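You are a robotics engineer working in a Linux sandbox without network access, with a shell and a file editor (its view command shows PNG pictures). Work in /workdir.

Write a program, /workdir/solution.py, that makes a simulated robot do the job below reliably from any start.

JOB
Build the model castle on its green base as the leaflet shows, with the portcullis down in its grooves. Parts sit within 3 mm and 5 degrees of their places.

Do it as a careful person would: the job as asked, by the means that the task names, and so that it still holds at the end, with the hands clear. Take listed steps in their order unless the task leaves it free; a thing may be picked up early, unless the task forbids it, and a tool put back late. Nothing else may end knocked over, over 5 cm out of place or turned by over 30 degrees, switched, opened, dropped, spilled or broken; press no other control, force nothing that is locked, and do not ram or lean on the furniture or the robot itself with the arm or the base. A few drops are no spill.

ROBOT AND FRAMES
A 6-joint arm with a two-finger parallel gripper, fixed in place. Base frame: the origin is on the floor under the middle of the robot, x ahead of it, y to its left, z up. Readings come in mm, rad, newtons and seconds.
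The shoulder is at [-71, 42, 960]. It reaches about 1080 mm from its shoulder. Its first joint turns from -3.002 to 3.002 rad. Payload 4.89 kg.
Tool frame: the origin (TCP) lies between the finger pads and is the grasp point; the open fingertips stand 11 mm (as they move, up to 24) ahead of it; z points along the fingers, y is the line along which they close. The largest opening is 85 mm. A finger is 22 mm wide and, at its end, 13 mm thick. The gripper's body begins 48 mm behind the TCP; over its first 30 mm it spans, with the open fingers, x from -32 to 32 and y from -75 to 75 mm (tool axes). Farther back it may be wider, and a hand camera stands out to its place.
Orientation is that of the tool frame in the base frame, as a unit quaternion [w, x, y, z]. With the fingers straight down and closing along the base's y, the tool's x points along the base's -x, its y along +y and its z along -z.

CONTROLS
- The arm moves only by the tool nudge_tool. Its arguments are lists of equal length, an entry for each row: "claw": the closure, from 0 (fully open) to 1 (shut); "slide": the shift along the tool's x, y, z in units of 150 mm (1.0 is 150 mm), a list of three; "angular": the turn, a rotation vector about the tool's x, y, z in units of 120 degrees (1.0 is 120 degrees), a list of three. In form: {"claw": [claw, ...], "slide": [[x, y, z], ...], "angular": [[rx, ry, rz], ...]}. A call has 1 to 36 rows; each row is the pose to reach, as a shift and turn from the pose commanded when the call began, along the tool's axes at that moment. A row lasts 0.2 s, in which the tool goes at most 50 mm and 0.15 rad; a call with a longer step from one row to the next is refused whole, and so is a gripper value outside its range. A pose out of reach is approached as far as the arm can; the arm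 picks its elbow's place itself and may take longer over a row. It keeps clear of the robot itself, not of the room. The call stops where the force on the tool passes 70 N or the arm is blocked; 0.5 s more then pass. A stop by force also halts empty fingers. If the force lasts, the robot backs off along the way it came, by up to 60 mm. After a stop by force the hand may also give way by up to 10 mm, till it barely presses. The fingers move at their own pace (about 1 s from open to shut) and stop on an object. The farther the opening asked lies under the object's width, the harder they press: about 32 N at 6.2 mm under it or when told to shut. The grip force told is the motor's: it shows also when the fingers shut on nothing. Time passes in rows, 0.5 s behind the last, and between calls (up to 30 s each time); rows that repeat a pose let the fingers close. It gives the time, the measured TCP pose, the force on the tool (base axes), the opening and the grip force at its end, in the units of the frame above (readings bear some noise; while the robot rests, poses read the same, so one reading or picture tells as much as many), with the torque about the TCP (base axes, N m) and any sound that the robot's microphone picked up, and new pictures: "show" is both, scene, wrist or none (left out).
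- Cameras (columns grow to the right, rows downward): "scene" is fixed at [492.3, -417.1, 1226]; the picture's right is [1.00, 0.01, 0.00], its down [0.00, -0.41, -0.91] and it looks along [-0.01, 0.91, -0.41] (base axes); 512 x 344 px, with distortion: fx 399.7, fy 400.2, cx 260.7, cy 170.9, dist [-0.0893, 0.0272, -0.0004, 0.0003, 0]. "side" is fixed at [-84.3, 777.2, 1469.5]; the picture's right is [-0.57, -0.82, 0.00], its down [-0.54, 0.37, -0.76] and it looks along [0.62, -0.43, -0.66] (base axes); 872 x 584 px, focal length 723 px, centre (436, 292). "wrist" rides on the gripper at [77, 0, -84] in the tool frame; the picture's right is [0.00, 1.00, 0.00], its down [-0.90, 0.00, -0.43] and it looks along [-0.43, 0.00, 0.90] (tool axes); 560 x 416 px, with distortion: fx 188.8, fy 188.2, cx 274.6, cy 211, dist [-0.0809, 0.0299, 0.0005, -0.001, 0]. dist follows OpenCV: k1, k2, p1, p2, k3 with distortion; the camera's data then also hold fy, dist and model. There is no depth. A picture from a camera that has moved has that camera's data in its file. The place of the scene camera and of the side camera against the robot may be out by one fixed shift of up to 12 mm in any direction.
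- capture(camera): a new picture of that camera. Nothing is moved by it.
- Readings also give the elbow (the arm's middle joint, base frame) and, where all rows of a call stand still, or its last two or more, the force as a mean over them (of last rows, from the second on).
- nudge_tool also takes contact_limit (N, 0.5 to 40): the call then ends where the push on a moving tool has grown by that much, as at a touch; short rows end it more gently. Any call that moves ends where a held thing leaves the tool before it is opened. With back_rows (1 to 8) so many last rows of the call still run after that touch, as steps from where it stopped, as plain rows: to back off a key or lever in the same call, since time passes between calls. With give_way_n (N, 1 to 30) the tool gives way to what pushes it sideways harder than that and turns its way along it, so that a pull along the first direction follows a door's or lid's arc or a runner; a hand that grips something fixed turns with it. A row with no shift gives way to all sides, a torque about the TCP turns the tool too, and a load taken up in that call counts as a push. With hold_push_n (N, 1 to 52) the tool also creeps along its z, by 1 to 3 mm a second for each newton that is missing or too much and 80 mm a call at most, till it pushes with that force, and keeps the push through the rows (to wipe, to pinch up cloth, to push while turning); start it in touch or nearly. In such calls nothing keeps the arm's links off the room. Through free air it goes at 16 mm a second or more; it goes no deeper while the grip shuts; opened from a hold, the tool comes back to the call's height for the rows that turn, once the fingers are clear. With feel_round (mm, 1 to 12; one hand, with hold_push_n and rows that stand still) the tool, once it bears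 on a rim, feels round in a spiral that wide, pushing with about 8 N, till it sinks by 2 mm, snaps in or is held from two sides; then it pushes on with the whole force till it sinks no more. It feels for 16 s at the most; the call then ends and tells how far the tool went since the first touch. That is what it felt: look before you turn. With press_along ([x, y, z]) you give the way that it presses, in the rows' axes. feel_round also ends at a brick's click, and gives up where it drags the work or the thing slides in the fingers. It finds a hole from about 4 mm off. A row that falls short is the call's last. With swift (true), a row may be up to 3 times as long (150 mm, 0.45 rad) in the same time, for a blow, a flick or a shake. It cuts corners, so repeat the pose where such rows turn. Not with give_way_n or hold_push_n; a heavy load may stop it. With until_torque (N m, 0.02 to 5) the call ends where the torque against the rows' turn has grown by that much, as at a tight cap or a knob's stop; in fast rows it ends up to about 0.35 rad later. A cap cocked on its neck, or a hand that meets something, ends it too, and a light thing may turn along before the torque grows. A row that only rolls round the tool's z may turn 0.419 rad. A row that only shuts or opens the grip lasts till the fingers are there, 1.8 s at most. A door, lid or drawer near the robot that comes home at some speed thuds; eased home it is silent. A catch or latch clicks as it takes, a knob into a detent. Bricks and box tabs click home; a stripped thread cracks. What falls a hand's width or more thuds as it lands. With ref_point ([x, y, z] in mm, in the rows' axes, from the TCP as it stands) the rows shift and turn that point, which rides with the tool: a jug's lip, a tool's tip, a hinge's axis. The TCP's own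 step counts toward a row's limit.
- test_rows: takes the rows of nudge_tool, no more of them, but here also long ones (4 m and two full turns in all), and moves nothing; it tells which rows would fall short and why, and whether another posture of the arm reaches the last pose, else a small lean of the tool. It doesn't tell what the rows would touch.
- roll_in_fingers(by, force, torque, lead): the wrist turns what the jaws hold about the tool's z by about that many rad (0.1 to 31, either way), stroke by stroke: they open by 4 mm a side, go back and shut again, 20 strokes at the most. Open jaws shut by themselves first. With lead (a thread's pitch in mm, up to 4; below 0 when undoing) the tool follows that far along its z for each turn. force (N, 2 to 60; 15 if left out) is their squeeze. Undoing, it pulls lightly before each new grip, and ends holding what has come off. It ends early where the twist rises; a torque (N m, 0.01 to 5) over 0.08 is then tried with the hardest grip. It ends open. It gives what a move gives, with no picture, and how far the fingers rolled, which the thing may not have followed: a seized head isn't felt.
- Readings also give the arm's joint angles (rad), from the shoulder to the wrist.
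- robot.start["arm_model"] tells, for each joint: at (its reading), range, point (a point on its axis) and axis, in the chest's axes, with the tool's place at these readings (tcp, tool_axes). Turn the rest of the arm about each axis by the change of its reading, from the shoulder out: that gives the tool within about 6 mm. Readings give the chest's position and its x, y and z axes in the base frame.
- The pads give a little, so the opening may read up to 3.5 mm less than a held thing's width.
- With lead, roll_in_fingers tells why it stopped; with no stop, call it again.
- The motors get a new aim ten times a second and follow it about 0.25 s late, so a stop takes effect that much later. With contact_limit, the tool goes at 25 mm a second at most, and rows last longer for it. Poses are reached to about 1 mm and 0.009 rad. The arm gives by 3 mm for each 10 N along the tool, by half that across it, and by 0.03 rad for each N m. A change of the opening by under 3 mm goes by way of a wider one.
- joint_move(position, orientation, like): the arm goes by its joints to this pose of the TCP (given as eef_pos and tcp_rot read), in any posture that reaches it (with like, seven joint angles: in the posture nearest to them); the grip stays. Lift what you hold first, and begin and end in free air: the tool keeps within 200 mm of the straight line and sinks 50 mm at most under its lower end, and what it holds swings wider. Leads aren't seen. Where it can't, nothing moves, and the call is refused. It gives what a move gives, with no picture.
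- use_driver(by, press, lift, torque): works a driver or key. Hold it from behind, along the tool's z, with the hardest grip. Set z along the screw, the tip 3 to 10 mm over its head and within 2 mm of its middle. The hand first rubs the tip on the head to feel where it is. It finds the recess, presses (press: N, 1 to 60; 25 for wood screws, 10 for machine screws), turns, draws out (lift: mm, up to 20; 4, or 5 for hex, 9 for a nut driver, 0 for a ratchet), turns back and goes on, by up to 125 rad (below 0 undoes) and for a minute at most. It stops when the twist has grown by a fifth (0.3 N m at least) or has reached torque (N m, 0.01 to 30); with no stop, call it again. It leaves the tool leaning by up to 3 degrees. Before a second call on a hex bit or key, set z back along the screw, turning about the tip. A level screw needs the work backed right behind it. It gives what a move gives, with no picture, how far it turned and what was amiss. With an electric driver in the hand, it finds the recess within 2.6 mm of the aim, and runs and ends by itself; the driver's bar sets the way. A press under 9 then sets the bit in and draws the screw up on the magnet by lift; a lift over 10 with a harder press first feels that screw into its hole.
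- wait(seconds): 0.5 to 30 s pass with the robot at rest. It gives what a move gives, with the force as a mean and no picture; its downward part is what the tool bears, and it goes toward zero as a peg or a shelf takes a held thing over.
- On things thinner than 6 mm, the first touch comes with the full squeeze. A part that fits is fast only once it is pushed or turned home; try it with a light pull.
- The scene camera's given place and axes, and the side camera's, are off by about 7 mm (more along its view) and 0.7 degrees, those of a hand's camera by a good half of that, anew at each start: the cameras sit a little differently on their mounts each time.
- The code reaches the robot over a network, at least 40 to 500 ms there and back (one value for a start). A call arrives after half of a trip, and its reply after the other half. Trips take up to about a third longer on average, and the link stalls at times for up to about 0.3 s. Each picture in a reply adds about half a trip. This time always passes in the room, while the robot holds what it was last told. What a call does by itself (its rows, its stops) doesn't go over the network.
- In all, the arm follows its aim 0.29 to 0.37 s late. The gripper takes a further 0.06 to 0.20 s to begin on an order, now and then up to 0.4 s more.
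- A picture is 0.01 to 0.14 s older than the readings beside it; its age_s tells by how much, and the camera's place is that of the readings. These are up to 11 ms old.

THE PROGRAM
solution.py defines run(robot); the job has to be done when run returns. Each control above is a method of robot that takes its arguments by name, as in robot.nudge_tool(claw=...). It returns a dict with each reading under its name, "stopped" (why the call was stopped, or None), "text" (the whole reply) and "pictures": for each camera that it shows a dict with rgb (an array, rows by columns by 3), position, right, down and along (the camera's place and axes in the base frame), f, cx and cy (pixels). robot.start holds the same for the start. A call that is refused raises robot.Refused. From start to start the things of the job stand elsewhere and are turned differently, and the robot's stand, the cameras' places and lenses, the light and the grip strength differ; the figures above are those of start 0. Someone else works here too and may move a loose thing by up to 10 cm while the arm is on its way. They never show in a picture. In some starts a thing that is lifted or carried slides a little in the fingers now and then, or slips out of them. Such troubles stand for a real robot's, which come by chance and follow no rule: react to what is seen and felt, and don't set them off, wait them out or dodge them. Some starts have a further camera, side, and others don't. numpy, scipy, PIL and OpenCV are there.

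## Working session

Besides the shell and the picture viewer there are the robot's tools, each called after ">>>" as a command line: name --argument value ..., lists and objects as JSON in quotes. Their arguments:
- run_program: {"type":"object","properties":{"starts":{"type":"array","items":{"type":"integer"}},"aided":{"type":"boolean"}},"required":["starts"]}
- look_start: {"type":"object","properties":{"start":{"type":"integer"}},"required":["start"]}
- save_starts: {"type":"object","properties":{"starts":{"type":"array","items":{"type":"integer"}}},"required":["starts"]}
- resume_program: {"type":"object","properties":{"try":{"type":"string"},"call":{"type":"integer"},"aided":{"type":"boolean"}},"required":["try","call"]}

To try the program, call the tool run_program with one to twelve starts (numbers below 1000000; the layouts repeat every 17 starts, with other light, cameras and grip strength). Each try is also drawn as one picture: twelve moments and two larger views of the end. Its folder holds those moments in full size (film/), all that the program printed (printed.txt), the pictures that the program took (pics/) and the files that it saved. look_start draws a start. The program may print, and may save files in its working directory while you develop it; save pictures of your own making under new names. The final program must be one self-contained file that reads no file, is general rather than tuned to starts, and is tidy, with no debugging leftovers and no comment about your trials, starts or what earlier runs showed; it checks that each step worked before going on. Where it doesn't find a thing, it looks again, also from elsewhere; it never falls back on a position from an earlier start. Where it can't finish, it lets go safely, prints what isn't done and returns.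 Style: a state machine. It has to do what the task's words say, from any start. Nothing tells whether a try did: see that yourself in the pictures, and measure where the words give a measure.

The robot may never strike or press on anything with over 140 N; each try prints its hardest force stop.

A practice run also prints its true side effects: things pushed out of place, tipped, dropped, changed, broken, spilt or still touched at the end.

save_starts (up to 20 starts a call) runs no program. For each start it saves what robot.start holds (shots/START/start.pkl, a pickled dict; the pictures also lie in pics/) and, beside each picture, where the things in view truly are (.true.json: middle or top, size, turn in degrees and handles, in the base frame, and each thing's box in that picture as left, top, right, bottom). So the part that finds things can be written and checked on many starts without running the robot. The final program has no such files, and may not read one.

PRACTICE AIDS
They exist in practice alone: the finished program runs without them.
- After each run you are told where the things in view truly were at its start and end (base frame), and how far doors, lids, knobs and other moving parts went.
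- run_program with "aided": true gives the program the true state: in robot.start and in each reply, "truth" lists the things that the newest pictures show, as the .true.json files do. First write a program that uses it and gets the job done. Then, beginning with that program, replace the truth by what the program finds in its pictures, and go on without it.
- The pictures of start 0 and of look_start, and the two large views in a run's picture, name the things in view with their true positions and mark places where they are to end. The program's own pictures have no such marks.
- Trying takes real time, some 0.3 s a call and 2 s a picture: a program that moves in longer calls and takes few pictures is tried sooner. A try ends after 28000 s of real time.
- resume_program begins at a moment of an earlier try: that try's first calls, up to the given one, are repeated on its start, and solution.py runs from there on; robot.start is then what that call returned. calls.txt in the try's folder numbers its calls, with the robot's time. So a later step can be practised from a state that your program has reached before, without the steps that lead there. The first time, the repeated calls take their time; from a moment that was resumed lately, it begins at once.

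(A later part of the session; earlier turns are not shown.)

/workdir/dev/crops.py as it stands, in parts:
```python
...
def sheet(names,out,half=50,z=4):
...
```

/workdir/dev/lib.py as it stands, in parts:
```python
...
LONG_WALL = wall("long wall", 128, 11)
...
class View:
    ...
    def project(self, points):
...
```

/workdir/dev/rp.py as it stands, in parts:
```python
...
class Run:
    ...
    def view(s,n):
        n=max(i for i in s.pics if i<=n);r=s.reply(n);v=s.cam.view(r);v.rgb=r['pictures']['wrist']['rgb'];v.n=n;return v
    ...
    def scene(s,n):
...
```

>>> run_program --starts '[112,113,114,115,116,117,118,119,120,121,122,123]'

```text
start 112: the program ran to its end; ended at 1349 s after 581 calls; force stops 0; side effects: none; picture: runs/024_start112/film.png
truly, at the start (base frame, mm): castle base middle [555.0, 357.0, 752.0], turned -45.0 degrees; tall tower drum middle [643.0, 503.0, 768.0], turned 106.0 degrees; tall tower drum middle [547.0, 593.0, 768.0], turned -67.0 degrees; tall tower drum middle [837.0, 352.0, 768.0], turned -125.0 degrees; tall tower drum middle [799.0, 442.0, 768.0], turned 67.0 degrees; short tower drum middle [477.0, 656.0, 757.0], turned -169.0 degrees; red cone roof middle [411.0, 599.0, 761.0], turned -154.0 degrees; round battlement middle [339.0, 466.0, 749.0], turned 121.0 degrees; short castle wall middle [447.0, 735.0, 761.0], turned 176.0 degrees; gate pier middle [389.0, 420.0, 767.0], turned -48.0 degrees; short tower drum middle [856.0, 263.0, 757.0], turned 16.0 degrees; red cone roof middle [724.0, 303.0, 761.0], turned -132.0 degrees; round battlement middle [632.0, 132.0, 749.0], turned 11.0 degrees; short castle wall middle [697.0, 188.0, 761.0], turned -171.0 degrees; gate pier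 middle [781.0, 230.0, 767.0], turned -57.0 degrees; long castle wall middle [708.0, 530.0, 761.0], turned 122.0 degrees
truly, at the end (base frame, mm): castle base middle [555.0, 357.0, 752.0], turned -45.0 degrees; tall tower drum middle [538.0, 460.0, 786.0], turned 107.0 degrees; tall tower drum middle [453.0, 375.0, 786.0], turned -97.0 degrees; tall tower drum middle [573.0, 255.0, 786.0], turned -138.0 degrees; tall tower drum middle [658.0, 339.0, 786.0], turned 68.0 degrees; short tower drum middle [538.0, 460.0, 825.0], turned 177.0 degrees; red cone roof middle [538.0, 460.0, 857.0], turned 119.0 degrees; round battlement middle [453.0, 375.0, 817.0], turned 44.0 degrees; short castle wall middle [615.0, 297.0, 779.0], turned -135.0 degrees; gate pier middle [541.0, 286.0, 785.0], turned -46.0 degrees; short tower drum middle [658.0, 340.0, 825.0], turned 17.0 degrees; red cone roof middle [657.0, 340.0, 857.0], turned -44.0 degrees; round battlement middle [573.0, 255.0, 817.0], turned 0.0 degrees; short castle wall middle [495.0, 417.0, 779.0], turned -135.0 degrees; gate pier middle [484.0, 343.0, 785.0], turned 135.0 degrees; long castle wall middle [598.0, 400.0, 779.0], turned 135.0 degrees
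The castle is built.

start 113: the program ran to its end; ended at 1559 s after 589 calls; force stops 0; side effects: none; picture: runs/024_start113/film.png
truly, at the start (base frame, mm): castle base middle [484.0, 286.0, 752.0], turned -45.0 degrees; tall tower drum middle [372.0, 633.0, 768.0], turned -155.0 degrees; tall tower drum middle [500.0, 599.0, 768.0], turned 4.0 degrees; tall tower drum middle [888.0, 290.0, 768.0], turned -58.0 degrees; tall tower drum middle [796.0, 257.0, 768.0], turned -64.0 degrees; short tower drum middle [315.0, 354.0, 757.0], turned -125.0 degrees; red cone roof middle [553.0, 547.0, 761.0], turned -89.0 degrees; round battlement middle [250.0, 402.0, 749.0], turned 52.0 degrees; short castle wall middle [308.0, 506.0, 761.0], turned 60.0 degrees; gate pier middle [618.0, 432.0, 767.0], turned 32.0 degrees; short tower drum middle [766.0, 174.0, 757.0], turned -25.0 degrees; red cone roof middle [704.0, 242.0, 761.0], turned -24.0 degrees; round battlement middle [604.0, 45.0, 749.0], turned -36.0 degrees; short castle wall middle [673.0, 137.0, 761.0], turned 0.0 degrees; gate pier middle [574.0, 385.0, 767.0], turned 101.0 degrees; long castle wall middle [731.0, 405.0, 761.0], turned 130.0 degrees
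truly, at the end (base frame, mm): castle base middle [484.0, 286.0, 752.0], turned -45.0 degrees; tall tower drum middle [382.0, 304.0, 786.0], turned -170.0 degrees; tall tower drum middle [466.0, 389.0, 786.0], turned 4.0 degrees; tall tower drum middle [502.0, 184.0, 786.0], turned -87.0 degrees; tall tower drum middle [586.0, 269.0, 786.0], turned -62.0 degrees; short tower drum middle [466.0, 389.0, 825.0], turned -94.0 degrees; red cone roof middle [466.0, 389.0, 857.0], turned -90.0 degrees; round battlement middle [382.0, 304.0, 817.0], turned -45.0 degrees; short castle wall middle [424.0, 346.0, 779.0], turned 45.0 degrees; gate pier middle [414.0, 273.0, 785.0], turned 135.0 degrees; short tower drum middle [586.0, 269.0, 825.0], turned -10.0 degrees; red cone roof middle [586.0, 270.0, 857.0], turned -28.0 degrees; round battlement middle [501.0, 184.0, 817.0], turned -90.0 degrees; short castle wall middle [544.0, 226.0, 779.0], turned 45.0 degrees; gate pier middle [470.0, 216.0, 785.0], turned -45.0 degrees; long castle wall middle [526.0, 329.0, 779.0], turned 135.0 degrees
The castle is built.

start 114: the program ran to its end; ended at 1277 s after 555 calls; force stops 0; side effects: none; picture: runs/024_start114/film.png
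truly, at the start (base frame, mm): castle base middle [512.0, 471.0, 752.0], turned -45.0 degrees; tall tower drum middle [453.0, 854.0, 768.0], turned 142.0 degrees; tall tower drum middle [417.0, 793.0, 768.0], turned 118.0 degrees; tall tower drum middle [715.0, 410.0, 768.0], turned -50.0 degrees; tall tower drum middle [853.0, 461.0, 768.0], turned 5.0 degrees; short tower drum middle [500.0, 715.0, 757.0], turned -173.0 degrees; red cone roof middle [558.0, 632.0, 761.0], turned 88.0 degrees; round battlement middle [448.0, 661.0, 749.0], turned 47.0 degrees; short castle wall middle [315.0, 639.0, 761.0], turned 77.0 degrees; gate pier middle [524.0, 829.0, 767.0], turned -121.0 degrees; short tower drum middle [770.0, 321.0, 757.0], turned -58.0 degrees; red cone roof middle [782.0, 542.0, 761.0], turned 134.0 degrees; round battlement middle [692.0, 267.0, 749.0], turned 114.0 degrees; short castle wall middle [615.0, 320.0, 761.0], turned -38.0 degrees; gate pier middle [569.0, 275.0, 767.0], turned -12.0 degrees; long castle wall middle [608.0, 713.0, 761.0], turned 118.0 degrees
truly, at the end (base frame, mm): castle base middle [512.0, 471.0, 752.0], turned -45.0 degrees; tall tower drum middle [529.0, 369.0, 786.0], turned 158.0 degrees; tall tower drum middle [494.0, 574.0, 786.0], turned 102.0 degrees; tall tower drum middle [615.0, 454.0, 786.0], turned -48.0 degrees; tall tower drum middle [409.0, 489.0, 786.0], turned 33.0 degrees; short tower drum middle [495.0, 574.0, 825.0], turned -172.0 degrees; red cone roof middle [495.0, 574.0, 857.0], turned 135.0 degrees; round battlement middle [409.0, 489.0, 817.0], turned -45.0 degrees; short castle wall middle [451.0, 531.0, 779.0], turned 45.0 degrees; gate pier middle [498.0, 400.0, 785.0], turned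 -44.0 degrees; short tower drum middle [614.0, 454.0, 825.0], turned -42.0 degrees; red cone roof middle [614.0, 454.0, 857.0], turned 135.0 degrees; round battlement middle [529.0, 369.0, 817.0], turned 90.0 degrees; short castle wall middle [572.0, 411.0, 779.0], turned 45.0 degrees; gate pier middle [441.0, 457.0, 785.0], turned 134.0 degrees; long castle wall middle [554.0, 514.0, 779.0], turned 135.0 degrees
The castle is built.

start 115: the program ran to its end; ended at 1465 s after 582 calls; force stops 0; side effects: none; picture: runs/024_start115/film.png
truly, at the start (base frame, mm): castle base middle [540.0, 66.0, 752.0], turned -94.0 degrees; tall tower drum middle [701.0, 387.0, 768.0], turned 166.0 degrees; tall tower drum middle [748.0, 308.0, 768.0], turned -115.0 degrees; tall tower drum middle [884.0, -215.0, 768.0], turned 14.0 degrees; tall tower drum middle [656.0, -134.0, 768.0], turned -117.0 degrees; short tower drum middle [662.0, 314.0, 757.0], turned 10.0 degrees; red cone roof middle [630.0, 251.0, 761.0], turned -92.0 degrees; round battlement middle [456.0, 283.0, 749.0], turned 60.0 degrees; short castle wall middle [543.0, 301.0, 761.0], turned -175.0 degrees; gate pier middle [778.0, 427.0, 767.0], turned 144.0 degrees; short tower drum middle [568.0, -221.0, 757.0], turned 35.0 degrees; red cone roof middle [552.0, -150.0, 761.0], turned 145.0 degrees; round battlement middle [467.0, -94.0, 749.0], turned -2.0 degrees; short castle wall middle [557.0, -88.0, 761.0], turned -12.0 degrees; gate pier middle [645.0, -201.0, 767.0], turned -179.0 degrees; long castle wall middle [773.0, 165.0, 761.0], turned -86.0 degrees
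truly, at the end (base frame, mm): castle base middle [540.0, 66.0, 752.0], turned -94.0 degrees; tall tower drum middle [486.0, 155.0, 786.0], turned -179.0 degrees; tall tower drum middle [605.0, 147.0, 786.0], turned -131.0 degrees; tall tower drum middle [475.0, -15.0, 786.0], turned 14.0 degrees; tall tower drum middle [594.0, -23.0, 786.0], turned -84.0 degrees; short tower drum middle [606.0, 146.0, 825.0], turned -33.0 degrees; red cone roof middle [606.0, 146.0, 857.0], turned -109.0 degrees; round battlement middle [485.0, 155.0, 817.0], turned 132.0 degrees; short castle wall middle [545.0, 151.0, 779.0], turned 176.0 degrees; gate pier middle [477.0, 30.0, 785.0], turned -94.0 degrees; short tower drum middle [595.0, -23.0, 825.0], turned 50.0 degrees; red cone roof middle [595.0, -23.0, 857.0], turned 147.0 degrees; round battlement middle [475.0, -15.0, 817.0], turned 41.0 degrees; short castle wall middle [535.0, -19.0, 779.0], turned -4.0 degrees; gate pier middle [483.0, 110.0, 785.0], turned 86.0 degrees; long castle wall middle [600.0, 61.0, 779.0], turned -94.0 degrees
The castle is built.

start 116: the program ran to its end; ended at 1257 s after 549 calls; force stops 0; side effects: none; picture: runs/024_start116/film.png
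truly, at the start (base frame, mm): castle base middle [489.0, 437.0, 752.0], turned -43.0 degrees; tall tower drum middle [496.0, 737.0, 768.0], turned -161.0 degrees; tall tower drum middle [308.0, 488.0, 768.0], turned -3.0 degrees; tall tower drum middle [922.0, 492.0, 768.0], turned -82.0 degrees; tall tower drum middle [817.0, 408.0, 768.0], turned -156.0 degrees; short tower drum middle [487.0, 645.0, 757.0], turned 100.0 degrees; red cone roof middle [363.0, 821.0, 761.0], turned -24.0 degrees; round battlement middle [243.0, 537.0, 749.0], turned 167.0 degrees; short castle wall middle [313.0, 613.0, 761.0], turned 24.0 degrees; gate pier middle [393.0, 725.0, 767.0], turned -139.0 degrees; short tower drum middle [652.0, 350.0, 757.0], turned 24.0 degrees; red cone roof middle [714.0, 401.0, 761.0], turned -105.0 degrees; round battlement middle [554.0, 269.0, 749.0], turned -95.0 degrees; short castle wall middle [655.0, 203.0, 761.0], turned 76.0 degrees; gate pier middle [660.0, 485.0, 767.0], turned -31.0 degrees; long castle wall middle [608.0, 640.0, 761.0], turned -48.0 degrees
truly, at the end (base frame, mm): castle base middle [489.0, 437.0, 752.0], turned -43.0 degrees; tall tower drum middle [386.0, 452.0, 786.0], turned -160.0 degrees; tall tower drum middle [469.0, 540.0, 786.0], turned -2.0 degrees; tall tower drum middle [510.0, 335.0, 786.0], turned -140.0 degrees; tall tower drum middle [592.0, 422.0, 786.0], turned -140.0 degrees; short tower drum middle [469.0, 539.0, 825.0], turned 103.0 degrees; red cone roof middle [593.0, 422.0, 857.0], turned -57.0 degrees; round battlement middle [386.0, 452.0, 817.0], turned 47.0 degrees; short castle wall middle [427.0, 496.0, 779.0], turned 46.0 degrees; gate pier middle [477.0, 366.0, 785.0], turned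 -43.0 degrees; short tower drum middle [593.0, 422.0, 825.0], turned 40.0 degrees; red cone roof middle [469.0, 540.0, 857.0], turned -74.0 degrees; round battlement middle [510.0, 335.0, 817.0], turned -133.0 degrees; short castle wall middle [551.0, 379.0, 779.0], turned 47.0 degrees; gate pier middle [419.0, 421.0, 785.0], turned 136.0 degrees; long castle wall middle [531.0, 481.0, 779.0], turned -43.0 degrees
The castle is built.

start 117: the program ran to its end; ended at 1327 s after 541 calls; force stops 0; side effects: none; picture: runs/024_start117/film.png
truly, at the start (base frame, mm): castle base middle [414.0, 428.0, 752.0], turned -45.0 degrees; tall tower drum middle [367.0, 775.0, 768.0], turned 125.0 degrees; tall tower drum middle [326.0, 602.0, 768.0], turned -48.0 degrees; tall tower drum middle [523.0, 313.0, 768.0], turned -148.0 degrees; tall tower drum middle [685.0, 366.0, 768.0], turned 163.0 degrees; short tower drum middle [294.0, 849.0, 757.0], turned -40.0 degrees; red cone roof middle [399.0, 644.0, 761.0], turned 149.0 degrees; round battlement middle [194.0, 569.0, 749.0], turned -138.0 degrees; short castle wall middle [249.0, 635.0, 761.0], turned 29.0 degrees; gate pier middle [223.0, 512.0, 767.0], turned 28.0 degrees; short tower drum middle [620.0, 417.0, 757.0], turned -88.0 degrees; red cone roof middle [588.0, 355.0, 761.0], turned -138.0 degrees; round battlement middle [533.0, 183.0, 749.0], turned 21.0 degrees; short castle wall middle [617.0, 257.0, 761.0], turned 26.0 degrees; gate pier middle [829.0, 469.0, 767.0], turned 105.0 degrees; long castle wall middle [670.0, 475.0, 761.0], turned -56.0 degrees
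truly, at the end (base frame, mm): castle base middle [414.0, 428.0, 752.0], turned -45.0 degrees; tall tower drum middle [311.0, 445.0, 786.0], turned 109.0 degrees; tall tower drum middle [396.0, 531.0, 786.0], turned -61.0 degrees; tall tower drum middle [516.0, 410.0, 786.0], turned -132.0 degrees; tall tower drum middle [432.0, 325.0, 786.0], turned -153.0 degrees; short tower drum middle [517.0, 411.0, 825.0], turned -70.0 degrees; red cone roof middle [397.0, 531.0, 857.0], turned 149.0 degrees; round battlement middle [311.0, 445.0, 817.0], turned -89.0 degrees; short castle wall middle [353.0, 488.0, 779.0], turned 45.0 degrees; gate pier middle [343.0, 414.0, 785.0], turned 135.0 degrees; short tower drum middle [396.0, 531.0, 825.0], turned -71.0 degrees; red cone roof middle [517.0, 411.0, 857.0], turned -121.0 degrees; round battlement middle [431.0, 325.0, 817.0], turned -45.0 degrees; short castle wall middle [474.0, 368.0, 779.0], turned 45.0 degrees; gate pier middle [400.0, 357.0, 785.0], turned -45.0 degrees; long castle wall middle [456.0, 471.0, 779.0], turned -45.0 degrees
The castle is built.

start 118: the program ran to its end; ended at 1350 s after 588 calls; force stops 0; side effects: none; picture: runs/024_start118/film.png
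truly, at the start (base frame, mm): castle base middle [473.0, 493.0, 752.0], turned -47.0 degrees; tall tower drum middle [250.0, 616.0, 768.0], turned 53.0 degrees; tall tower drum middle [403.0, 796.0, 768.0], turned 114.0 degrees; tall tower drum middle [738.0, 563.0, 768.0], turned 14.0 degrees; tall tower drum middle [849.0, 492.0, 768.0], turned -63.0 degrees; short tower drum middle [536.0, 792.0, 757.0], turned -150.0 degrees; red cone roof middle [407.0, 664.0, 761.0], turned 147.0 degrees; round battlement middle [468.0, 731.0, 749.0], turned -115.0 degrees; short castle wall middle [370.0, 708.0, 761.0], turned -146.0 degrees; gate pier middle [314.0, 576.0, 767.0], turned 148.0 degrees; short tower drum middle [781.0, 394.0, 757.0], turned 9.0 degrees; red cone roof middle [702.0, 426.0, 761.0], turned 83.0 degrees; round battlement middle [593.0, 249.0, 749.0], turned -13.0 degrees; short castle wall middle [676.0, 313.0, 761.0], turned 33.0 degrees; gate pier middle [549.0, 330.0, 767.0], turned 68.0 degrees; long castle wall middle [594.0, 695.0, 761.0], turned 117.0 degrees
truly, at the end (base frame, mm): castle base middle [473.0, 493.0, 752.0], turned -47.0 degrees; tall tower drum middle [371.0, 515.0, 786.0], turned -11.0 degrees; tall tower drum middle [458.0, 597.0, 786.0], turned 99.0 degrees; tall tower drum middle [574.0, 472.0, 786.0], turned 10.0 degrees; tall tower drum middle [486.0, 390.0, 786.0], turned -62.0 degrees; short tower drum middle [458.0, 596.0, 825.0], turned -165.0 degrees; red cone roof middle [458.0, 596.0, 857.0], turned 102.0 degrees; round battlement middle [371.0, 515.0, 817.0], turned -46.0 degrees; short castle wall middle [415.0, 555.0, 779.0], turned -137.0 degrees; gate pier middle [401.0, 482.0, 785.0], turned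 133.0 degrees; short tower drum middle [574.0, 472.0, 825.0], turned 21.0 degrees; red cone roof middle [574.0, 472.0, 857.0], turned 83.0 degrees; round battlement middle [486.0, 391.0, 817.0], turned -93.0 degrees; short castle wall middle [530.0, 431.0, 779.0], turned 43.0 degrees; gate pier middle [456.0, 424.0, 785.0], turned -47.0 degrees; long castle wall middle [517.0, 534.0, 779.0], turned 134.0 degrees
The castle is built.

start 119: the program ran to its end; ended at 1641 s after 634 calls; force stops 0; side effects: none; picture: runs/024_start119/film.png
truly, at the start (base frame, mm): castle base middle [484.0, 357.0, 752.0], turned -45.0 degrees; tall tower drum middle [426.0, 617.0, 768.0], turned 33.0 degrees; tall tower drum middle [485.0, 646.0, 768.0], turned 38.0 degrees; tall tower drum middle [748.0, 376.0, 768.0], turned -28.0 degrees; tall tower drum middle [865.0, 380.0, 768.0], turned -141.0 degrees; short tower drum middle [393.0, 702.0, 757.0], turned 90.0 degrees; red cone roof middle [427.0, 527.0, 761.0], turned 54.0 degrees; round battlement middle [258.0, 478.0, 749.0], turned 45.0 degrees; short castle wall middle [361.0, 564.0, 761.0], turned -163.0 degrees; gate pier middle [510.0, 573.0, 767.0], turned 31.0 degrees; short tower drum middle [740.0, 274.0, 757.0], turned -39.0 degrees; red cone roof middle [681.0, 330.0, 761.0], turned -146.0 degrees; round battlement middle [565.0, 198.0, 749.0], turned -162.0 degrees; short castle wall middle [693.0, 190.0, 761.0], turned 54.0 degrees; gate pier middle [662.0, 240.0, 767.0], turned -34.0 degrees; long castle wall middle [600.0, 588.0, 761.0], turned 138.0 degrees
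truly, at the end (base frame, mm): castle base middle [484.0, 357.0, 752.0], turned -45.0 degrees; tall tower drum middle [466.0, 459.0, 786.0], turned 94.0 degrees; tall tower drum middle [381.0, 375.0, 786.0], turned -40.0 degrees; tall tower drum middle [586.0, 339.0, 786.0], turned -28.0 degrees; tall tower drum middle [501.0, 254.0, 786.0], turned 173.0 degrees; short tower drum middle [466.0, 459.0, 825.0], turned 73.0 degrees; red cone roof middle [466.0, 458.0, 857.0], turned 102.0 degrees; round battlement middle [381.0, 375.0, 817.0], turned -90.0 degrees; short castle wall middle [424.0, 416.0, 779.0], turned -135.0 degrees; gate pier middle [413.0, 343.0, 785.0], turned 135.0 degrees; short tower drum middle [585.0, 339.0, 825.0], turned -40.0 degrees; red cone roof middle [585.0, 339.0, 857.0], turned -88.0 degrees; round battlement middle [501.0, 254.0, 817.0], turned 179.0 degrees; short castle wall middle [543.0, 296.0, 779.0], turned 44.0 degrees; gate pier middle [469.0, 286.0, 785.0], turned -45.0 degrees; long castle wall middle [526.0, 399.0, 779.0], turned 135.0 degrees
The castle is built.

start 120: the program ran to its end; ended at 1782 s after 655 calls; force stops 0; side effects: none; picture: runs/024_start120/film.png
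truly, at the start (base frame, mm): castle base middle [478.0, 425.0, 752.0], turned -45.0 degrees; tall tower drum middle [364.0, 682.0, 768.0], turned -68.0 degrees; tall tower drum middle [429.0, 605.0, 768.0], turned 176.0 degrees; tall tower drum middle [605.0, 321.0, 768.0], turned 144.0 degrees; tall tower drum middle [553.0, 266.0, 768.0], turned 173.0 degrees; short tower drum middle [466.0, 682.0, 757.0], turned 21.0 degrees; red cone roof middle [299.0, 495.0, 761.0], turned 107.0 degrees; round battlement middle [265.0, 586.0, 749.0], turned -99.0 degrees; short castle wall middle [334.0, 826.0, 761.0], turned 130.0 degrees; gate pier middle [509.0, 799.0, 767.0], turned -115.0 degrees; short tower drum middle [758.0, 385.0, 757.0], turned 38.0 degrees; red cone roof middle [714.0, 513.0, 761.0], turned -44.0 degrees; round battlement middle [599.0, 185.0, 749.0], turned -54.0 degrees; short castle wall middle [677.0, 257.0, 761.0], turned 36.0 degrees; gate pier middle [693.0, 418.0, 767.0], turned 43.0 degrees; long castle wall middle [587.0, 678.0, 761.0], turned -53.0 degrees
truly, at the end (base frame, mm): castle base middle [478.0, 425.0, 752.0], turned -45.0 degrees; tall tower drum middle [375.0, 442.0, 786.0], turned -99.0 degrees; tall tower drum middle [460.0, 527.0, 786.0], turned 176.0 degrees; tall tower drum middle [580.0, 406.0, 786.0], turned 162.0 degrees; tall tower drum middle [495.0, 322.0, 786.0], turned -173.0 degrees; short tower drum middle [461.0, 527.0, 825.0], turned 9.0 degrees; red cone roof middle [461.0, 527.0, 857.0], turned 136.0 degrees; round battlement middle [376.0, 443.0, 817.0], turned -136.0 degrees; short castle wall middle [538.0, 364.0, 779.0], turned 45.0 degrees; gate pier middle [407.0, 411.0, 785.0], turned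 135.0 degrees; short tower drum middle [580.0, 406.0, 825.0], turned 56.0 degrees; red cone roof middle [580.0, 407.0, 857.0], turned -46.0 degrees; round battlement middle [495.0, 322.0, 817.0], turned -89.0 degrees; short castle wall middle [418.0, 485.0, 779.0], turned 45.0 degrees; gate pier middle [464.0, 354.0, 785.0], turned -46.0 degrees; long castle wall middle [521.0, 467.0, 779.0], turned -45.0 degrees
The castle is built.

start 121: the program ran to its end; ended at 1366 s after 575 calls; force stops 0; side effects: none; picture: runs/024_start121/film.png
truly, at the start (base frame, mm): castle base middle [514.0, 302.0, 752.0], turned -44.0 degrees; tall tower drum middle [451.0, 638.0, 768.0], turned 44.0 degrees; tall tower drum middle [591.0, 582.0, 768.0], turned -123.0 degrees; tall tower drum middle [799.0, 382.0, 768.0], turned -91.0 degrees; tall tower drum middle [847.0, 288.0, 768.0], turned 31.0 degrees; short tower drum middle [357.0, 380.0, 757.0], turned -142.0 degrees; red cone roof middle [505.0, 593.0, 761.0], turned 141.0 degrees; round battlement middle [278.0, 453.0, 749.0], turned -167.0 degrees; short castle wall middle [339.0, 522.0, 761.0], turned -129.0 degrees; gate pier middle [543.0, 694.0, 767.0], turned -170.0 degrees; short tower drum middle [639.0, 421.0, 757.0], turned 70.0 degrees; red cone roof middle [792.0, 225.0, 761.0], turned -121.0 degrees; round battlement middle [629.0, 168.0, 749.0], turned 84.0 degrees; short castle wall middle [654.0, 93.0, 761.0], turned 56.0 degrees; gate pier middle [961.0, 400.0, 767.0], turned 50.0 degrees; long castle wall middle [731.0, 476.0, 761.0], turned 129.0 degrees
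truly, at the end (base frame, mm): castle base middle [514.0, 302.0, 752.0], turned -44.0 degrees; tall tower drum middle [411.0, 318.0, 786.0], turned 29.0 degrees; tall tower drum middle [494.0, 405.0, 786.0], turned -124.0 degrees; tall tower drum middle [616.0, 287.0, 786.0], turned -62.0 degrees; tall tower drum middle [534.0, 200.0, 786.0], turned 15.0 degrees; short tower drum middle [493.0, 405.0, 825.0], turned -114.0 degrees; red cone roof middle [493.0, 406.0, 857.0], turned 124.0 degrees; round battlement middle [411.0, 318.0, 817.0], turned -132.0 degrees; short castle wall middle [453.0, 361.0, 779.0], turned -134.0 degrees; gate pier middle [443.0, 287.0, 785.0], turned 136.0 degrees; short tower drum middle [616.0, 287.0, 825.0], turned 68.0 degrees; red cone roof middle [616.0, 287.0, 857.0], turned -179.0 degrees; round battlement middle [533.0, 200.0, 817.0], turned 47.0 degrees; short castle wall middle [575.0, 244.0, 779.0], turned 46.0 degrees; gate pier middle [501.0, 232.0, 785.0], turned -45.0 degrees; long castle wall middle [555.0, 346.0, 779.0], turned 137.0 degrees
The castle is built.

start 122: the program ran to its end; ended at 1284 s after 538 calls; force stops 0; side effects: none; picture: runs/024_start122/film.png
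truly, at the start (base frame, mm): castle base middle [440.0, 452.0, 752.0], turned -48.0 degrees; tall tower drum middle [359.0, 828.0, 768.0], turned -52.0 degrees; tall tower drum middle [434.0, 693.0, 768.0], turned 119.0 degrees; tall tower drum middle [668.0, 514.0, 768.0], turned -63.0 degrees; tall tower drum middle [742.0, 485.0, 768.0], turned -47.0 degrees; short tower drum middle [371.0, 629.0, 757.0], turned 160.0 degrees; red cone roof middle [448.0, 804.0, 761.0], turned 131.0 degrees; round battlement middle [198.0, 595.0, 749.0], turned -16.0 degrees; short castle wall middle [263.0, 685.0, 761.0], turned -141.0 degrees; gate pier middle [282.0, 532.0, 767.0], turned 111.0 degrees; short tower drum middle [774.0, 430.0, 757.0], turned -51.0 degrees; red cone roof middle [574.0, 548.0, 761.0], turned 50.0 degrees; round battlement middle [636.0, 365.0, 749.0], turned -114.0 degrees; short castle wall middle [600.0, 260.0, 761.0], turned -94.0 degrees; gate pier middle [559.0, 334.0, 767.0], turned 135.0 degrees; long castle wall middle [511.0, 640.0, 761.0], turned -166.0 degrees
truly, at the end (base frame, mm): castle base middle [440.0, 452.0, 752.0], turned -48.0 degrees; tall tower drum middle [340.0, 476.0, 786.0], turned -67.0 degrees; tall tower drum middle [429.0, 556.0, 786.0], turned 104.0 degrees; tall tower drum middle [542.0, 428.0, 786.0], turned -64.0 degrees; tall tower drum middle [452.0, 348.0, 786.0], turned 0.0 degrees; short tower drum middle [429.0, 555.0, 825.0], turned 129.0 degrees; red cone roof middle [542.0, 428.0, 857.0], turned 102.0 degrees; round battlement middle [339.0, 475.0, 817.0], turned 87.0 degrees; short castle wall middle [497.0, 388.0, 779.0], turned -139.0 degrees; gate pier middle [369.0, 442.0, 785.0], turned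 132.0 degrees; short tower drum middle [542.0, 428.0, 825.0], turned -71.0 degrees; red cone roof middle [429.0, 556.0, 857.0], turned 51.0 degrees; round battlement middle [452.0, 349.0, 817.0], turned -138.0 degrees; short castle wall middle [384.0, 516.0, 779.0], turned -138.0 degrees; gate pier middle [422.0, 382.0, 785.0], turned -48.0 degrees; long castle wall middle [486.0, 492.0, 779.0], turned 132.0 degrees
The castle is built.

start 123: the program ran to its end; ended at 1844 s after 717 calls; force stops 0; side effects: none; picture: runs/024_start123/film.png
truly, at the start (base frame, mm): castle base middle [536.0, 361.0, 752.0], turned -46.0 degrees; tall tower drum middle [416.0, 696.0, 768.0], turned -53.0 degrees; tall tower drum middle [571.0, 517.0, 768.0], turned -133.0 degrees; tall tower drum middle [776.0, 447.0, 768.0], turned 118.0 degrees; tall tower drum middle [838.0, 348.0, 768.0], turned 144.0 degrees; short tower drum middle [306.0, 569.0, 757.0], turned -44.0 degrees; red cone roof middle [471.0, 577.0, 761.0], turned 169.0 degrees; round battlement middle [340.0, 474.0, 749.0], turned -127.0 degrees; short castle wall middle [505.0, 656.0, 761.0], turned 129.0 degrees; gate pier middle [401.0, 762.0, 767.0], turned 74.0 degrees; short tower drum middle [785.0, 317.0, 757.0], turned -45.0 degrees; red cone roof middle [730.0, 391.0, 761.0], turned -35.0 degrees; round battlement middle [615.0, 169.0, 749.0], turned 128.0 degrees; short castle wall middle [741.0, 204.0, 761.0], turned -139.0 degrees; gate pier middle [712.0, 298.0, 767.0], turned -9.0 degrees; long castle wall middle [615.0, 629.0, 761.0], turned 139.0 degrees
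truly, at the end (base frame, mm): castle base middle [536.0, 361.0, 752.0], turned -46.0 degrees; tall tower drum middle [434.0, 380.0, 786.0], turned -159.0 degrees; tall tower drum middle [520.0, 464.0, 786.0], turned -120.0 degrees; tall tower drum middle [639.0, 341.0, 786.0], turned 103.0 degrees; tall tower drum middle [552.0, 257.0, 786.0], turned 129.0 degrees; short tower drum middle [520.0, 464.0, 825.0], turned -137.0 degrees; red cone roof middle [521.0, 464.0, 857.0], turned 150.0 degrees; round battlement middle [434.0, 380.0, 817.0], turned 134.0 degrees; short castle wall middle [477.0, 422.0, 779.0], turned 44.0 degrees; gate pier middle [521.0, 290.0, 785.0], turned -46.0 degrees; short tower drum middle [638.0, 341.0, 825.0], turned -45.0 degrees; red cone roof middle [638.0, 342.0, 857.0], turned -18.0 degrees; round battlement middle [552.0, 258.0, 817.0], turned 89.0 degrees; short castle wall middle [595.0, 299.0, 779.0], turned -136.0 degrees; gate pier middle [465.0, 348.0, 785.0], turned 134.0 degrees; long castle wall middle [580.0, 402.0, 779.0], turned 134.0 degrees
The castle is built.
```

```bash
cd /workdir/dev; python3 sm.py 024 12 | cut -c1-190; ls /workdir/runs/024_start112 /workdir/runs/024_start112/film
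```

```text
== 024_start112 cpu 198 calls 581 | The castle is built.
   [191] RELEASE long wall: placed long wall 0.72 [ 0.1 -1.5 -0.6] 3.9
   [343] RELEASE lintel: placed lintel 0.71 [ 0.3 1.1 -0.5] 2.4
   [387] RELEASE battlement: 3 tries
   [558] LIFT turret: in hand 0.90 [-1.2 0.1 -0. ] [-0.1 -2.6 -0. ] 27.9 like 0.82 0.21
== 024_start113 cpu 304 calls 589 | The castle is built.
   [88] SEAT tall drum: SLID 0.74 [ 1.6 -0. 4.6] [-0. 1. 0.] 42.6 like 0.03 0.21
   [91] SET_DOWN tall drum: SLID 0.70 [ 0.4 -0.2 5. ] [ 0.2 -0. -0. ] 42.4 like 0.05 0.27
   [97] SEARCH tall drum
   [97] SEARCH tall drum: confirm tall drum [(0, 80, 159, 28, 383), (0, 80, 159, 28, 383), (0, 80, 159, 28, 383), (0, 80, 159, 28, 383), (0, 80, 159, 28, 383), (0, 80, 159, 28, 383), (0, 80,
   [481] RELEASE cone roof: placed cone roof 0.9 [-0.1 -1.1 -0.2] 2.2
   [521] CARRY keep roof: dropped keep roof [ 1. -0. 110.]
   [524] SEARCH keep roof
   [524] SEARCH keep roof: confirm keep roof [(0, 152, 7, 10, 414), (0, 152, 7, 10, 414), (0, 152, 7, 10, 384), (0, 152, 7, 10, 384), (1, 152, 7, 10, 366), (1, 152, 7, 10, 366), (1, 152, 7, 
   [554] RELEASE keep roof: placed keep roof 0.75 [-0.5 -0.1 0.8] 3.1
== 024_start114 cpu 195 calls 555 | The castle is built.
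   [340] RELEASE lintel: placed lintel 0.72 [ 0.3 0.4 -0. ] 3.1
   [548] INSPECT None: placed lintel 0.71 [ 0.1 -0.7 -0.2] 2.6
== 024_start115 cpu 304 calls 582 | The castle is built.
   [120] RELEASE tall drum: 3 tries
   [261] SEAT gate pier: SLID 0.75 [1.8 0.2 2.9] [ 0.1 2.7 -0.1] 21.1 like 0.11 0.11
   [271] SEARCH gate pier
   [271] SEARCH gate pier: confirm gate pier [(0, -110, 162, 27, 340), (0, -110, 162, 27, 340), (0, -110, 162, 27, 339), (0, -110, 162, 27, 339), (0, -110, 162, 27, 286), (90, -107, 162, 24,
   [381] RELEASE lintel: placed lintel 0.69 [ 0.1 0.7 -0.2] 3.2
   [453] RELEASE short drum: placed short drum 0.85 [ 1. -0.1 -2.2] 1.4
   [547] RELEASE keep roof: placed keep roof 0.74 [-0.2 0.6 -1.1] 2.6
   [559] LIFT turret: in hand 0.90 [-1.4 0. -0. ] [-0.1 -2.8 -0. ] 21.3 like 0.88 0.27
   [560] CARRY turret: in hand 0.90 [-1.5 0.1 -0. ] [-0.1 -3. -0. ] 22.2 like 0.82 0.31
== 024_start116 cpu 190 calls 549 | The castle is built.
   [115] RELEASE tall drum: 4 tries
   [160] SEAT tall drum: in hand 0.88 [ 1.8 0.2 -0.6] [-0.1 2.6 0.2] 35.7 like 0.82 0.28
   [346] RELEASE lintel: placed lintel 0.72 [ 0.2 0.9 -0.1] 3.0
   [542] INSPECT None: placed battlement 0.68 [-0.4 0. 0. ] 2.3
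== 024_start117 cpu 201 calls 541 | The castle is built.
   [340] RELEASE lintel: placed lintel 0.71 [-0. 1. 0.1] 3.5
== 024_start118 cpu 217 calls 588 | The castle is built.
   [49] RELEASE keep: placed keep 0.82 [-0.3 -0.3 2.1] 1.8
   [162] LIFT long wall: in hand 0.77 [ 2.1 0.1 -0.4] [-0.3 2.7 -0. ] 28.8 like 0.95 0.33
   [165] SEAT long wall: in hand 0.76 [ 2.1 0.1 -0.5] [-0.3 2.8 -0.2] 28.6 like 0.54 0.17
   [200] RELEASE long wall: 4 tries
   [280] RELEASE gate pier: placed gate pier 0.77 [-0.2 -0.3 2.2] 0.4
   [308] RELEASE gate pier: placed gate pier 0.78 [ 0.1 -0.1 2.3] 0.8
   [368] RELEASE lintel: placed lintel 0.68 [-0.3 1.1 1.6] 4.8
   [513] RELEASE cone roof: placed cone roof 0.9 [ 0. -1.2 0.2] 2.3
   [538] RELEASE keep roof: placed keep roof 0.72 [0.5 0. 1.6] 3.0
   [550] CARRY turret: in hand 0.90 [-1.5 0.1 0.2] [-0.2 -2.9 0. ] 28.7 like 0.72 0.28
   [576] RELEASE turret: 3 tries
   [580] INSPECT None: placed battlement 0.67 [-0. -0.2 1.2] 2.6
== 024_start119 cpu 351 calls 634 | The castle is built.
   [67] SEAT tall drum: SLID 0.84 [1. 0.1 1. ] [-0.1 0.3 -0. ] 40.3 like 0.30 0.47
   [70] SET_DOWN tall drum: SLID 0.83 [0.7 0.3 0.9] [-0.1 0. 0. ] 39.6 like 0.31 0.43
   [75] SEARCH tall drum
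   [75] SEARCH tall drum: confirm tall drum [(0, -87, 133, 28, 404), (0, -87, 133, 28, 404), (0, -87, 133, 28, 404), (0, -87, 133, 28, 404), (0, -87, 133, 28, 404), (0, -87, 133, 28, 404), (
   [129] SEARCH tall drum
   [129] SEARCH tall drum: confirm lintel [(0, 17, 173, 13, 460), (0, 17, 173, 13, 460), (2, 17, 173, 13, 392), (2, 17, 173, 13, 392), (90, 16, 174, 12, 367), (180, 16, 172, 13, 361), (180, 
   [145] CARRY tall drum: SLID 0.83 [1.3 0.1 1. ] [-0. -0. 0.] 39.9 like 0.13 0.31
   [147] SET_DOWN tall drum: SLID 0.80 [0.9 0.1 2. ] [0. 1.2 0. ] 39.7 like 0.07 0.23
   [152] SEARCH tall drum
   [152] SEARCH tall drum: confirm tall drum [(0, -231, -16, 28, 413), (0, -231, -16, 28, 413), (0, -231, -16, 28, 413), (0, -231, -16, 28, 413), (0, -231, -16, 28, 413), (0, -231, -16, 28, 
   [194] CARRY tall drum: dropped tall drum [-33. -13. 79.]
   [197] SEARCH tall drum
   ... 2 more
== 024_start120 cpu 742 calls 655 | The castle is built.
   [45] CARRY keep: SLID 0.54 [-9.9 0.1 24.9] [ 0. -1.4 0.6] 27.4 like 0.03 0.10
   [47] SET_DOWN keep: SLID 0.49 [-9.4 -0.1 19.2] [ 0.2 -3.7 0.4] 27.5 like 0.02 0.11
   [54] SEARCH keep
   [54] SEARCH keep: confirm keep [(0, 5, 141, 38, 449), (0, 5, 141, 38, 449), (0, 5, 141, 38, 449), (0, 5, 141, 38, 449), (0, 5, 141, 38, 449), (0, 5, 141, 38, 449), (0, 5, 141, 38, 449), (
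   [54] SEARCH keep: confirm gate pier [(90, 140, 97, 9, 339), (90, 140, 97, 9, 339), (90, 140, 98, 9, 291), (90, 142, 98, 9, 225), (90, 141, 97, 9, 222), (90, 143, 101, 9, 206), (90, 143, 9
   [68] CARRY keep: SLID 0.56 [ 1.2 -0.2 4.3] [0. 1. 0.7] 27.6 like 0.03 0.33
   [70] SET_DOWN keep: SLID 0.67 [ 0.9 -0.1 6.9] [ 0.1 -0.3 -0.1] 27.5 like 0.08 0.27
   [75] SEARCH keep
   [75] SEARCH keep: confirm turret [(0, -115, 165, 24, 213), (0, -115, 165, 24, 213), (0, -115, 165, 24, 213), (0, -115, 165, 24, 213), (0, -115, 165, 24, 213), (3, -114, 165, 24, 173), (3,
   [75] SEARCH keep: confirm keep [(0, 4, 140, 38, 457), (0, 4, 140, 38, 457), (0, 4, 140, 38, 457), (0, 4, 140, 38, 457), (0, 4, 140, 38, 457), (0, 4, 140, 38, 457), (0, 4, 140, 38, 457), (
   [101] RELEASE keep: placed keep 0.8 [-0.2 -0.5 2.1] 0.4
   [252] CARRY short wall: dropped short wall [ 23. -50. 54.]
   ... 13 more
== 024_start121 cpu 291 calls 575 | The castle is built.
   [256] PLAN gate pier: errand [256. 378. 0.] cost 49.7 open 22 lean 40 NOTE detour
   [273] SEARCH gate pier
   [273] SEARCH gate pier: confirm gate pier [(0, 152, 160, 28, 403), (0, 152, 160, 28, 403), (0, 152, 160, 28, 403), (0, 152, 160, 28, 403), (0, 152, 160, 28, 342), (90, 151, 164, 24, 243),
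== 024_start122 cpu 197 calls 538 | The castle is built.
   [333] RELEASE lintel: placed lintel 0.72 [-0.1 0. 0.7] 2.2
== 024_start123 cpu 745 calls 717 | The castle is built.
   [107] RELEASE tall drum: 3 tries
   [166] CARRY long wall: dropped long wall [ 1. -0. 52.]
   [169] SEARCH long wall
   [169] SEARCH long wall: confirm long wall [(180, -139, 244, 21, 500), (180, -139, 244, 21, 500), (180, -139, 244, 21, 500), (0, -139, 245, 21, 498), (0, -139, 245, 21, 498), (178, -120, 2
   [176] PLAN long wall: errand [-139. 244. 42.] cost 45.5 open 36 lean 45 NOTE detour
   [192] SEARCH long wall
   [192] SEARCH long wall: confirm long wall [(90, -85, 132, 64, 514), (90, -85, 132, 64, 514), (90, -85, 132, 64, 514), (90, -85, 132, 64, 279), (90, -85, 132, 64, 277), (90, -85, 132, 64, 
   [199] PLAN long wall: errand [-106. 134. 64.] cost 26.1 open 36 lean 45 NOTE detour
   [208] LIFT long wall: SLID 0.60 [-1.1 -0.2 8.5] [ 1.2 7.2 -1.2] 38.1 like 0.15 -0.03
   [209] SET_DOWN long wall: dropped long wall [-177. 117. -10.]
   [212] SEARCH long wall
   [212] SEARCH long wall: confirm long wall [(0, -288, 93, 21, 529), (0, -288, 93, 21, 529), (180, -288, 93, 21, 480), (180, -288, 93, 21, 480), (180, -288, 93, 21, 480), (0, -288, 93, 20, 
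   ... 14 more
/workdir/runs/024_start112:
all.txt
calls.pkl
calls.txt
film
film.png
out.txt
pics
printed.txt
solution.py

/workdir/runs/024_start112/film:
00_0s.png
01_43s.png
02_77s.png
03_167s.png
04_236s.png
05_338s.png
06_423s.png
07_598s.png
08_827s.png
09_1026s.png
10_1208s.png
11_1349s.png
```

View /workdir/runs/024_start123/film.png

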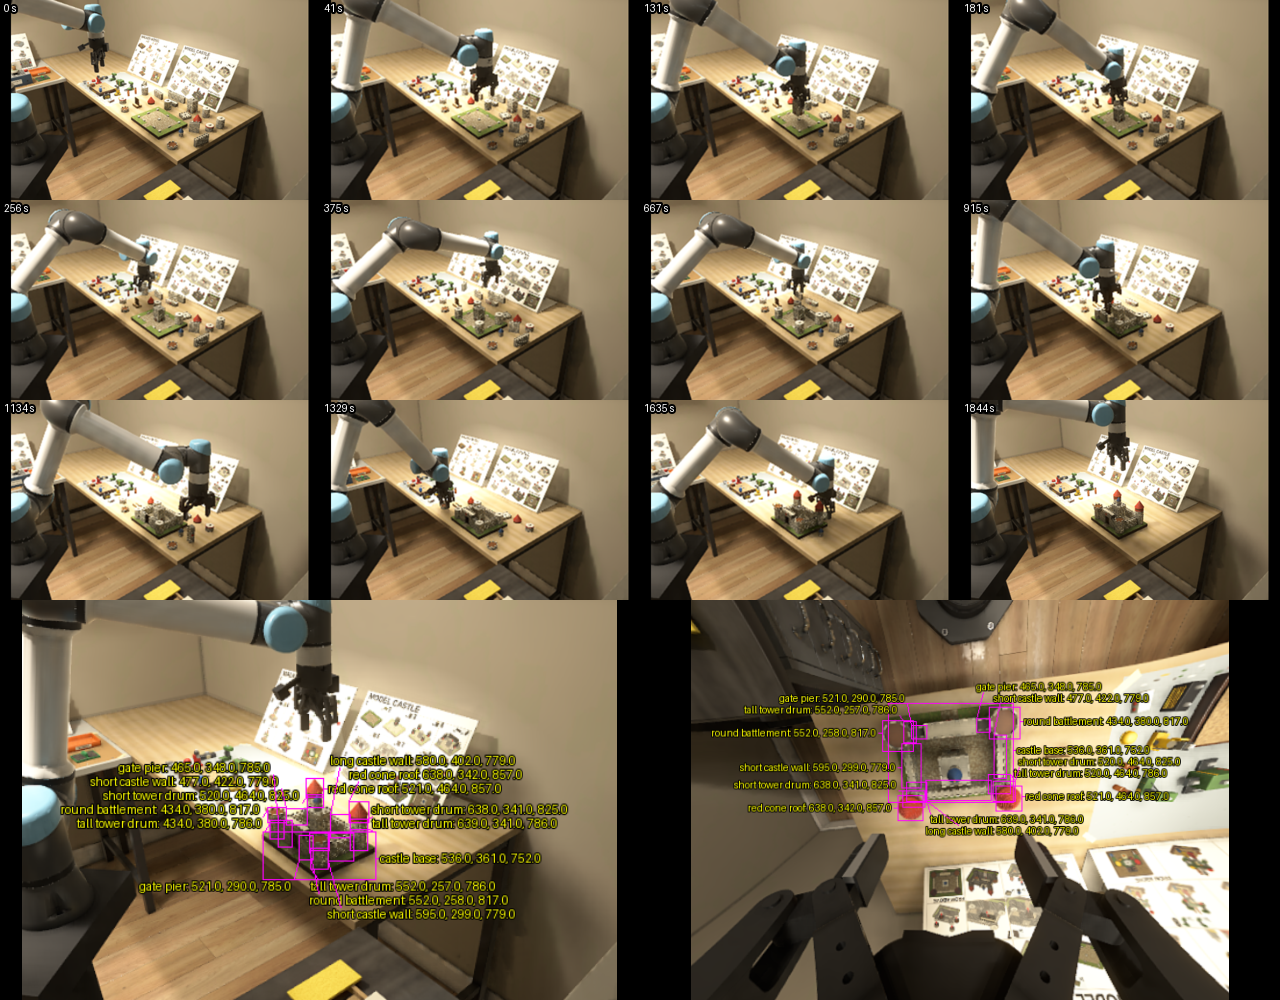

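```bash
cd /workdir/dev; for s in 119 120 123; do python3 sm.py 024_start$s 60 | tail -n +12 | cut -c1-165; done; cat > t69.py <<'E'
from rp import *
R=Run('024_start123'); ns=[k for k in R.pics if 169<k<=176]; S=R.scene(176)
p=[t for t in S.loose if t.shape is LONG_WALL][0]
ims=[]
for n in ns+[177]:
    v=R.view(n); c=v.project(p.middle).round().astype(int); im=cv2.getRectSubPix(v.rgb[...,::-1].copy(),(130,130),tuple(map(float,c)))
    ims.append(cv2.resize(im,None,fx=3.2,fy=3.2,interpolation=cv2.INTER_CUBIC))
sheet(ims,3)
E
python3 t69.py
```

```text
   [194] CARRY tall drum: dropped tall drum [-33. -13. 79.]
   [197] SEARCH tall drum
   [197] SEARCH tall drum: confirm tall drum [(0, 247, 272, 28, 374), (0, 247, 272, 28, 374), (0, 247, 272, 28, 374), (0, 247, 272, 28, 374), (0, 247, 272, 28, 374),
   [599] RELEASE keep roof: placed keep roof 0.79 [0.2 0. 2.4] 2.8
   [101] RELEASE keep: placed keep 0.8 [-0.2 -0.5 2.1] 0.4
   [252] CARRY short wall: dropped short wall [ 23. -50. 54.]
   [255] SEARCH short wall
   [255] SEARCH short wall: confirm short wall [(0, -387, 187, 21, 331), (0, -387, 187, 21, 331), (180, -386, 187, 21, 309), (180, -386, 187, 21, 309), (180, -386, 1
   [321] PLAN gate pier: errand [168. 99. 9.] cost 45.6 open 70 lean 0 NOTE detour
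   [338] SEARCH gate pier
   [338] SEARCH gate pier: confirm gate pier [(90, 190, 56, 9, 483), (90, 190, 56, 9, 483), (90, 190, 56, 9, 483), (90, 190, 57, 9, 434), (90, 190, 57, 9, 434), (90,
   [346] PLAN gate pier: errand [169. 74. 9.] cost 28.3 open 70 lean 45 NOTE detour
   [362] SEARCH gate pier
   [362] SEARCH gate pier: confirm gate pier [(0, 191, 57, 28, 364), (0, 191, 57, 28, 364), (0, 191, 57, 28, 364), (0, 191, 57, 28, 364), (1, 191, 57, 27, 312), (90,
   [387] RELEASE gate pier: placed gate pier 0.81 [-0. -0.2 2.2] 0.7
   [440] RELEASE lintel: placed lintel 0.69 [-0.4 1. 1.1] 4.7
   [516] RELEASE short drum: placed short drum 0.83 [ 0. -0.7 0.4] 2.3
   [592] RELEASE cone roof: placed cone roof 0.9 [-0.4 -1.7 0.7] 2.6
   [648] INSPECT None: placed battlement 0.68 [-0.2 -0.6 1. ] 2.4
   [212] SEARCH long wall
   [212] SEARCH long wall: confirm long wall [(0, -288, 93, 21, 529), (0, -288, 93, 21, 529), (180, -288, 93, 21, 480), (180, -288, 93, 21, 480), (180, -288, 93, 21,
   [398] RELEASE lintel: NOTE off lintel 0.69 [-0.5 1. 0.7] 6.2
   [402] INSPECT lintel: NOTE off lintel 0.69 [-0.7 0.4 0.8] 6.2
   [408] SEARCH lintel
   [408] SEARCH lintel: confirm lintel [(6, 0, -60, 80, 435), (0, -1, -61, 79, 434), (0, -1, -61, 79, 434), (2, 0, -60, 79, 402), (2, 0, -60, 79, 402), (90, -1, -60,
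   [415] PLAN lintel: errand [ -1. -61. 92.] cost 43.7 open 39 lean 45 NOTE detour
   [432] SEARCH lintel
   [432] SEARCH lintel: confirm lintel [(90, 213, 14, 40, 268), (90, 213, 14, 40, 268), (90, 213, 14, 40, 268), (90, 215, 14, 40, 147), (90, 215, 14, 40, 146), (90, 
   [438] PLAN lintel: errand [216. 26. 40.] cost 30.2 open 46 lean 45 NOTE detour
   [457] SEARCH lintel
   [457] SEARCH lintel: confirm lintel [(0, 213, 13, 13, 357), (0, 213, 13, 13, 357), (0, 213, 13, 13, 357), (0, 213, 13, 13, 357), (0, 213, 13, 13, 357), (1, 213, 1
   [654] CARRY keep roof: dropped keep roof [-0. -0. 65.]
   [656] SEARCH keep roof
   [656] SEARCH keep roof: confirm keep roof [(0, 39, 146, 10, 386), (0, 39, 146, 10, 386), (0, 39, 146, 10, 365), (0, 39, 146, 10, 365), (2, 39, 146, 9, 328), (2, 3
   [683] RELEASE keep roof: placed keep roof 0.74 [-0.5 0. -0.1] 2.4
```

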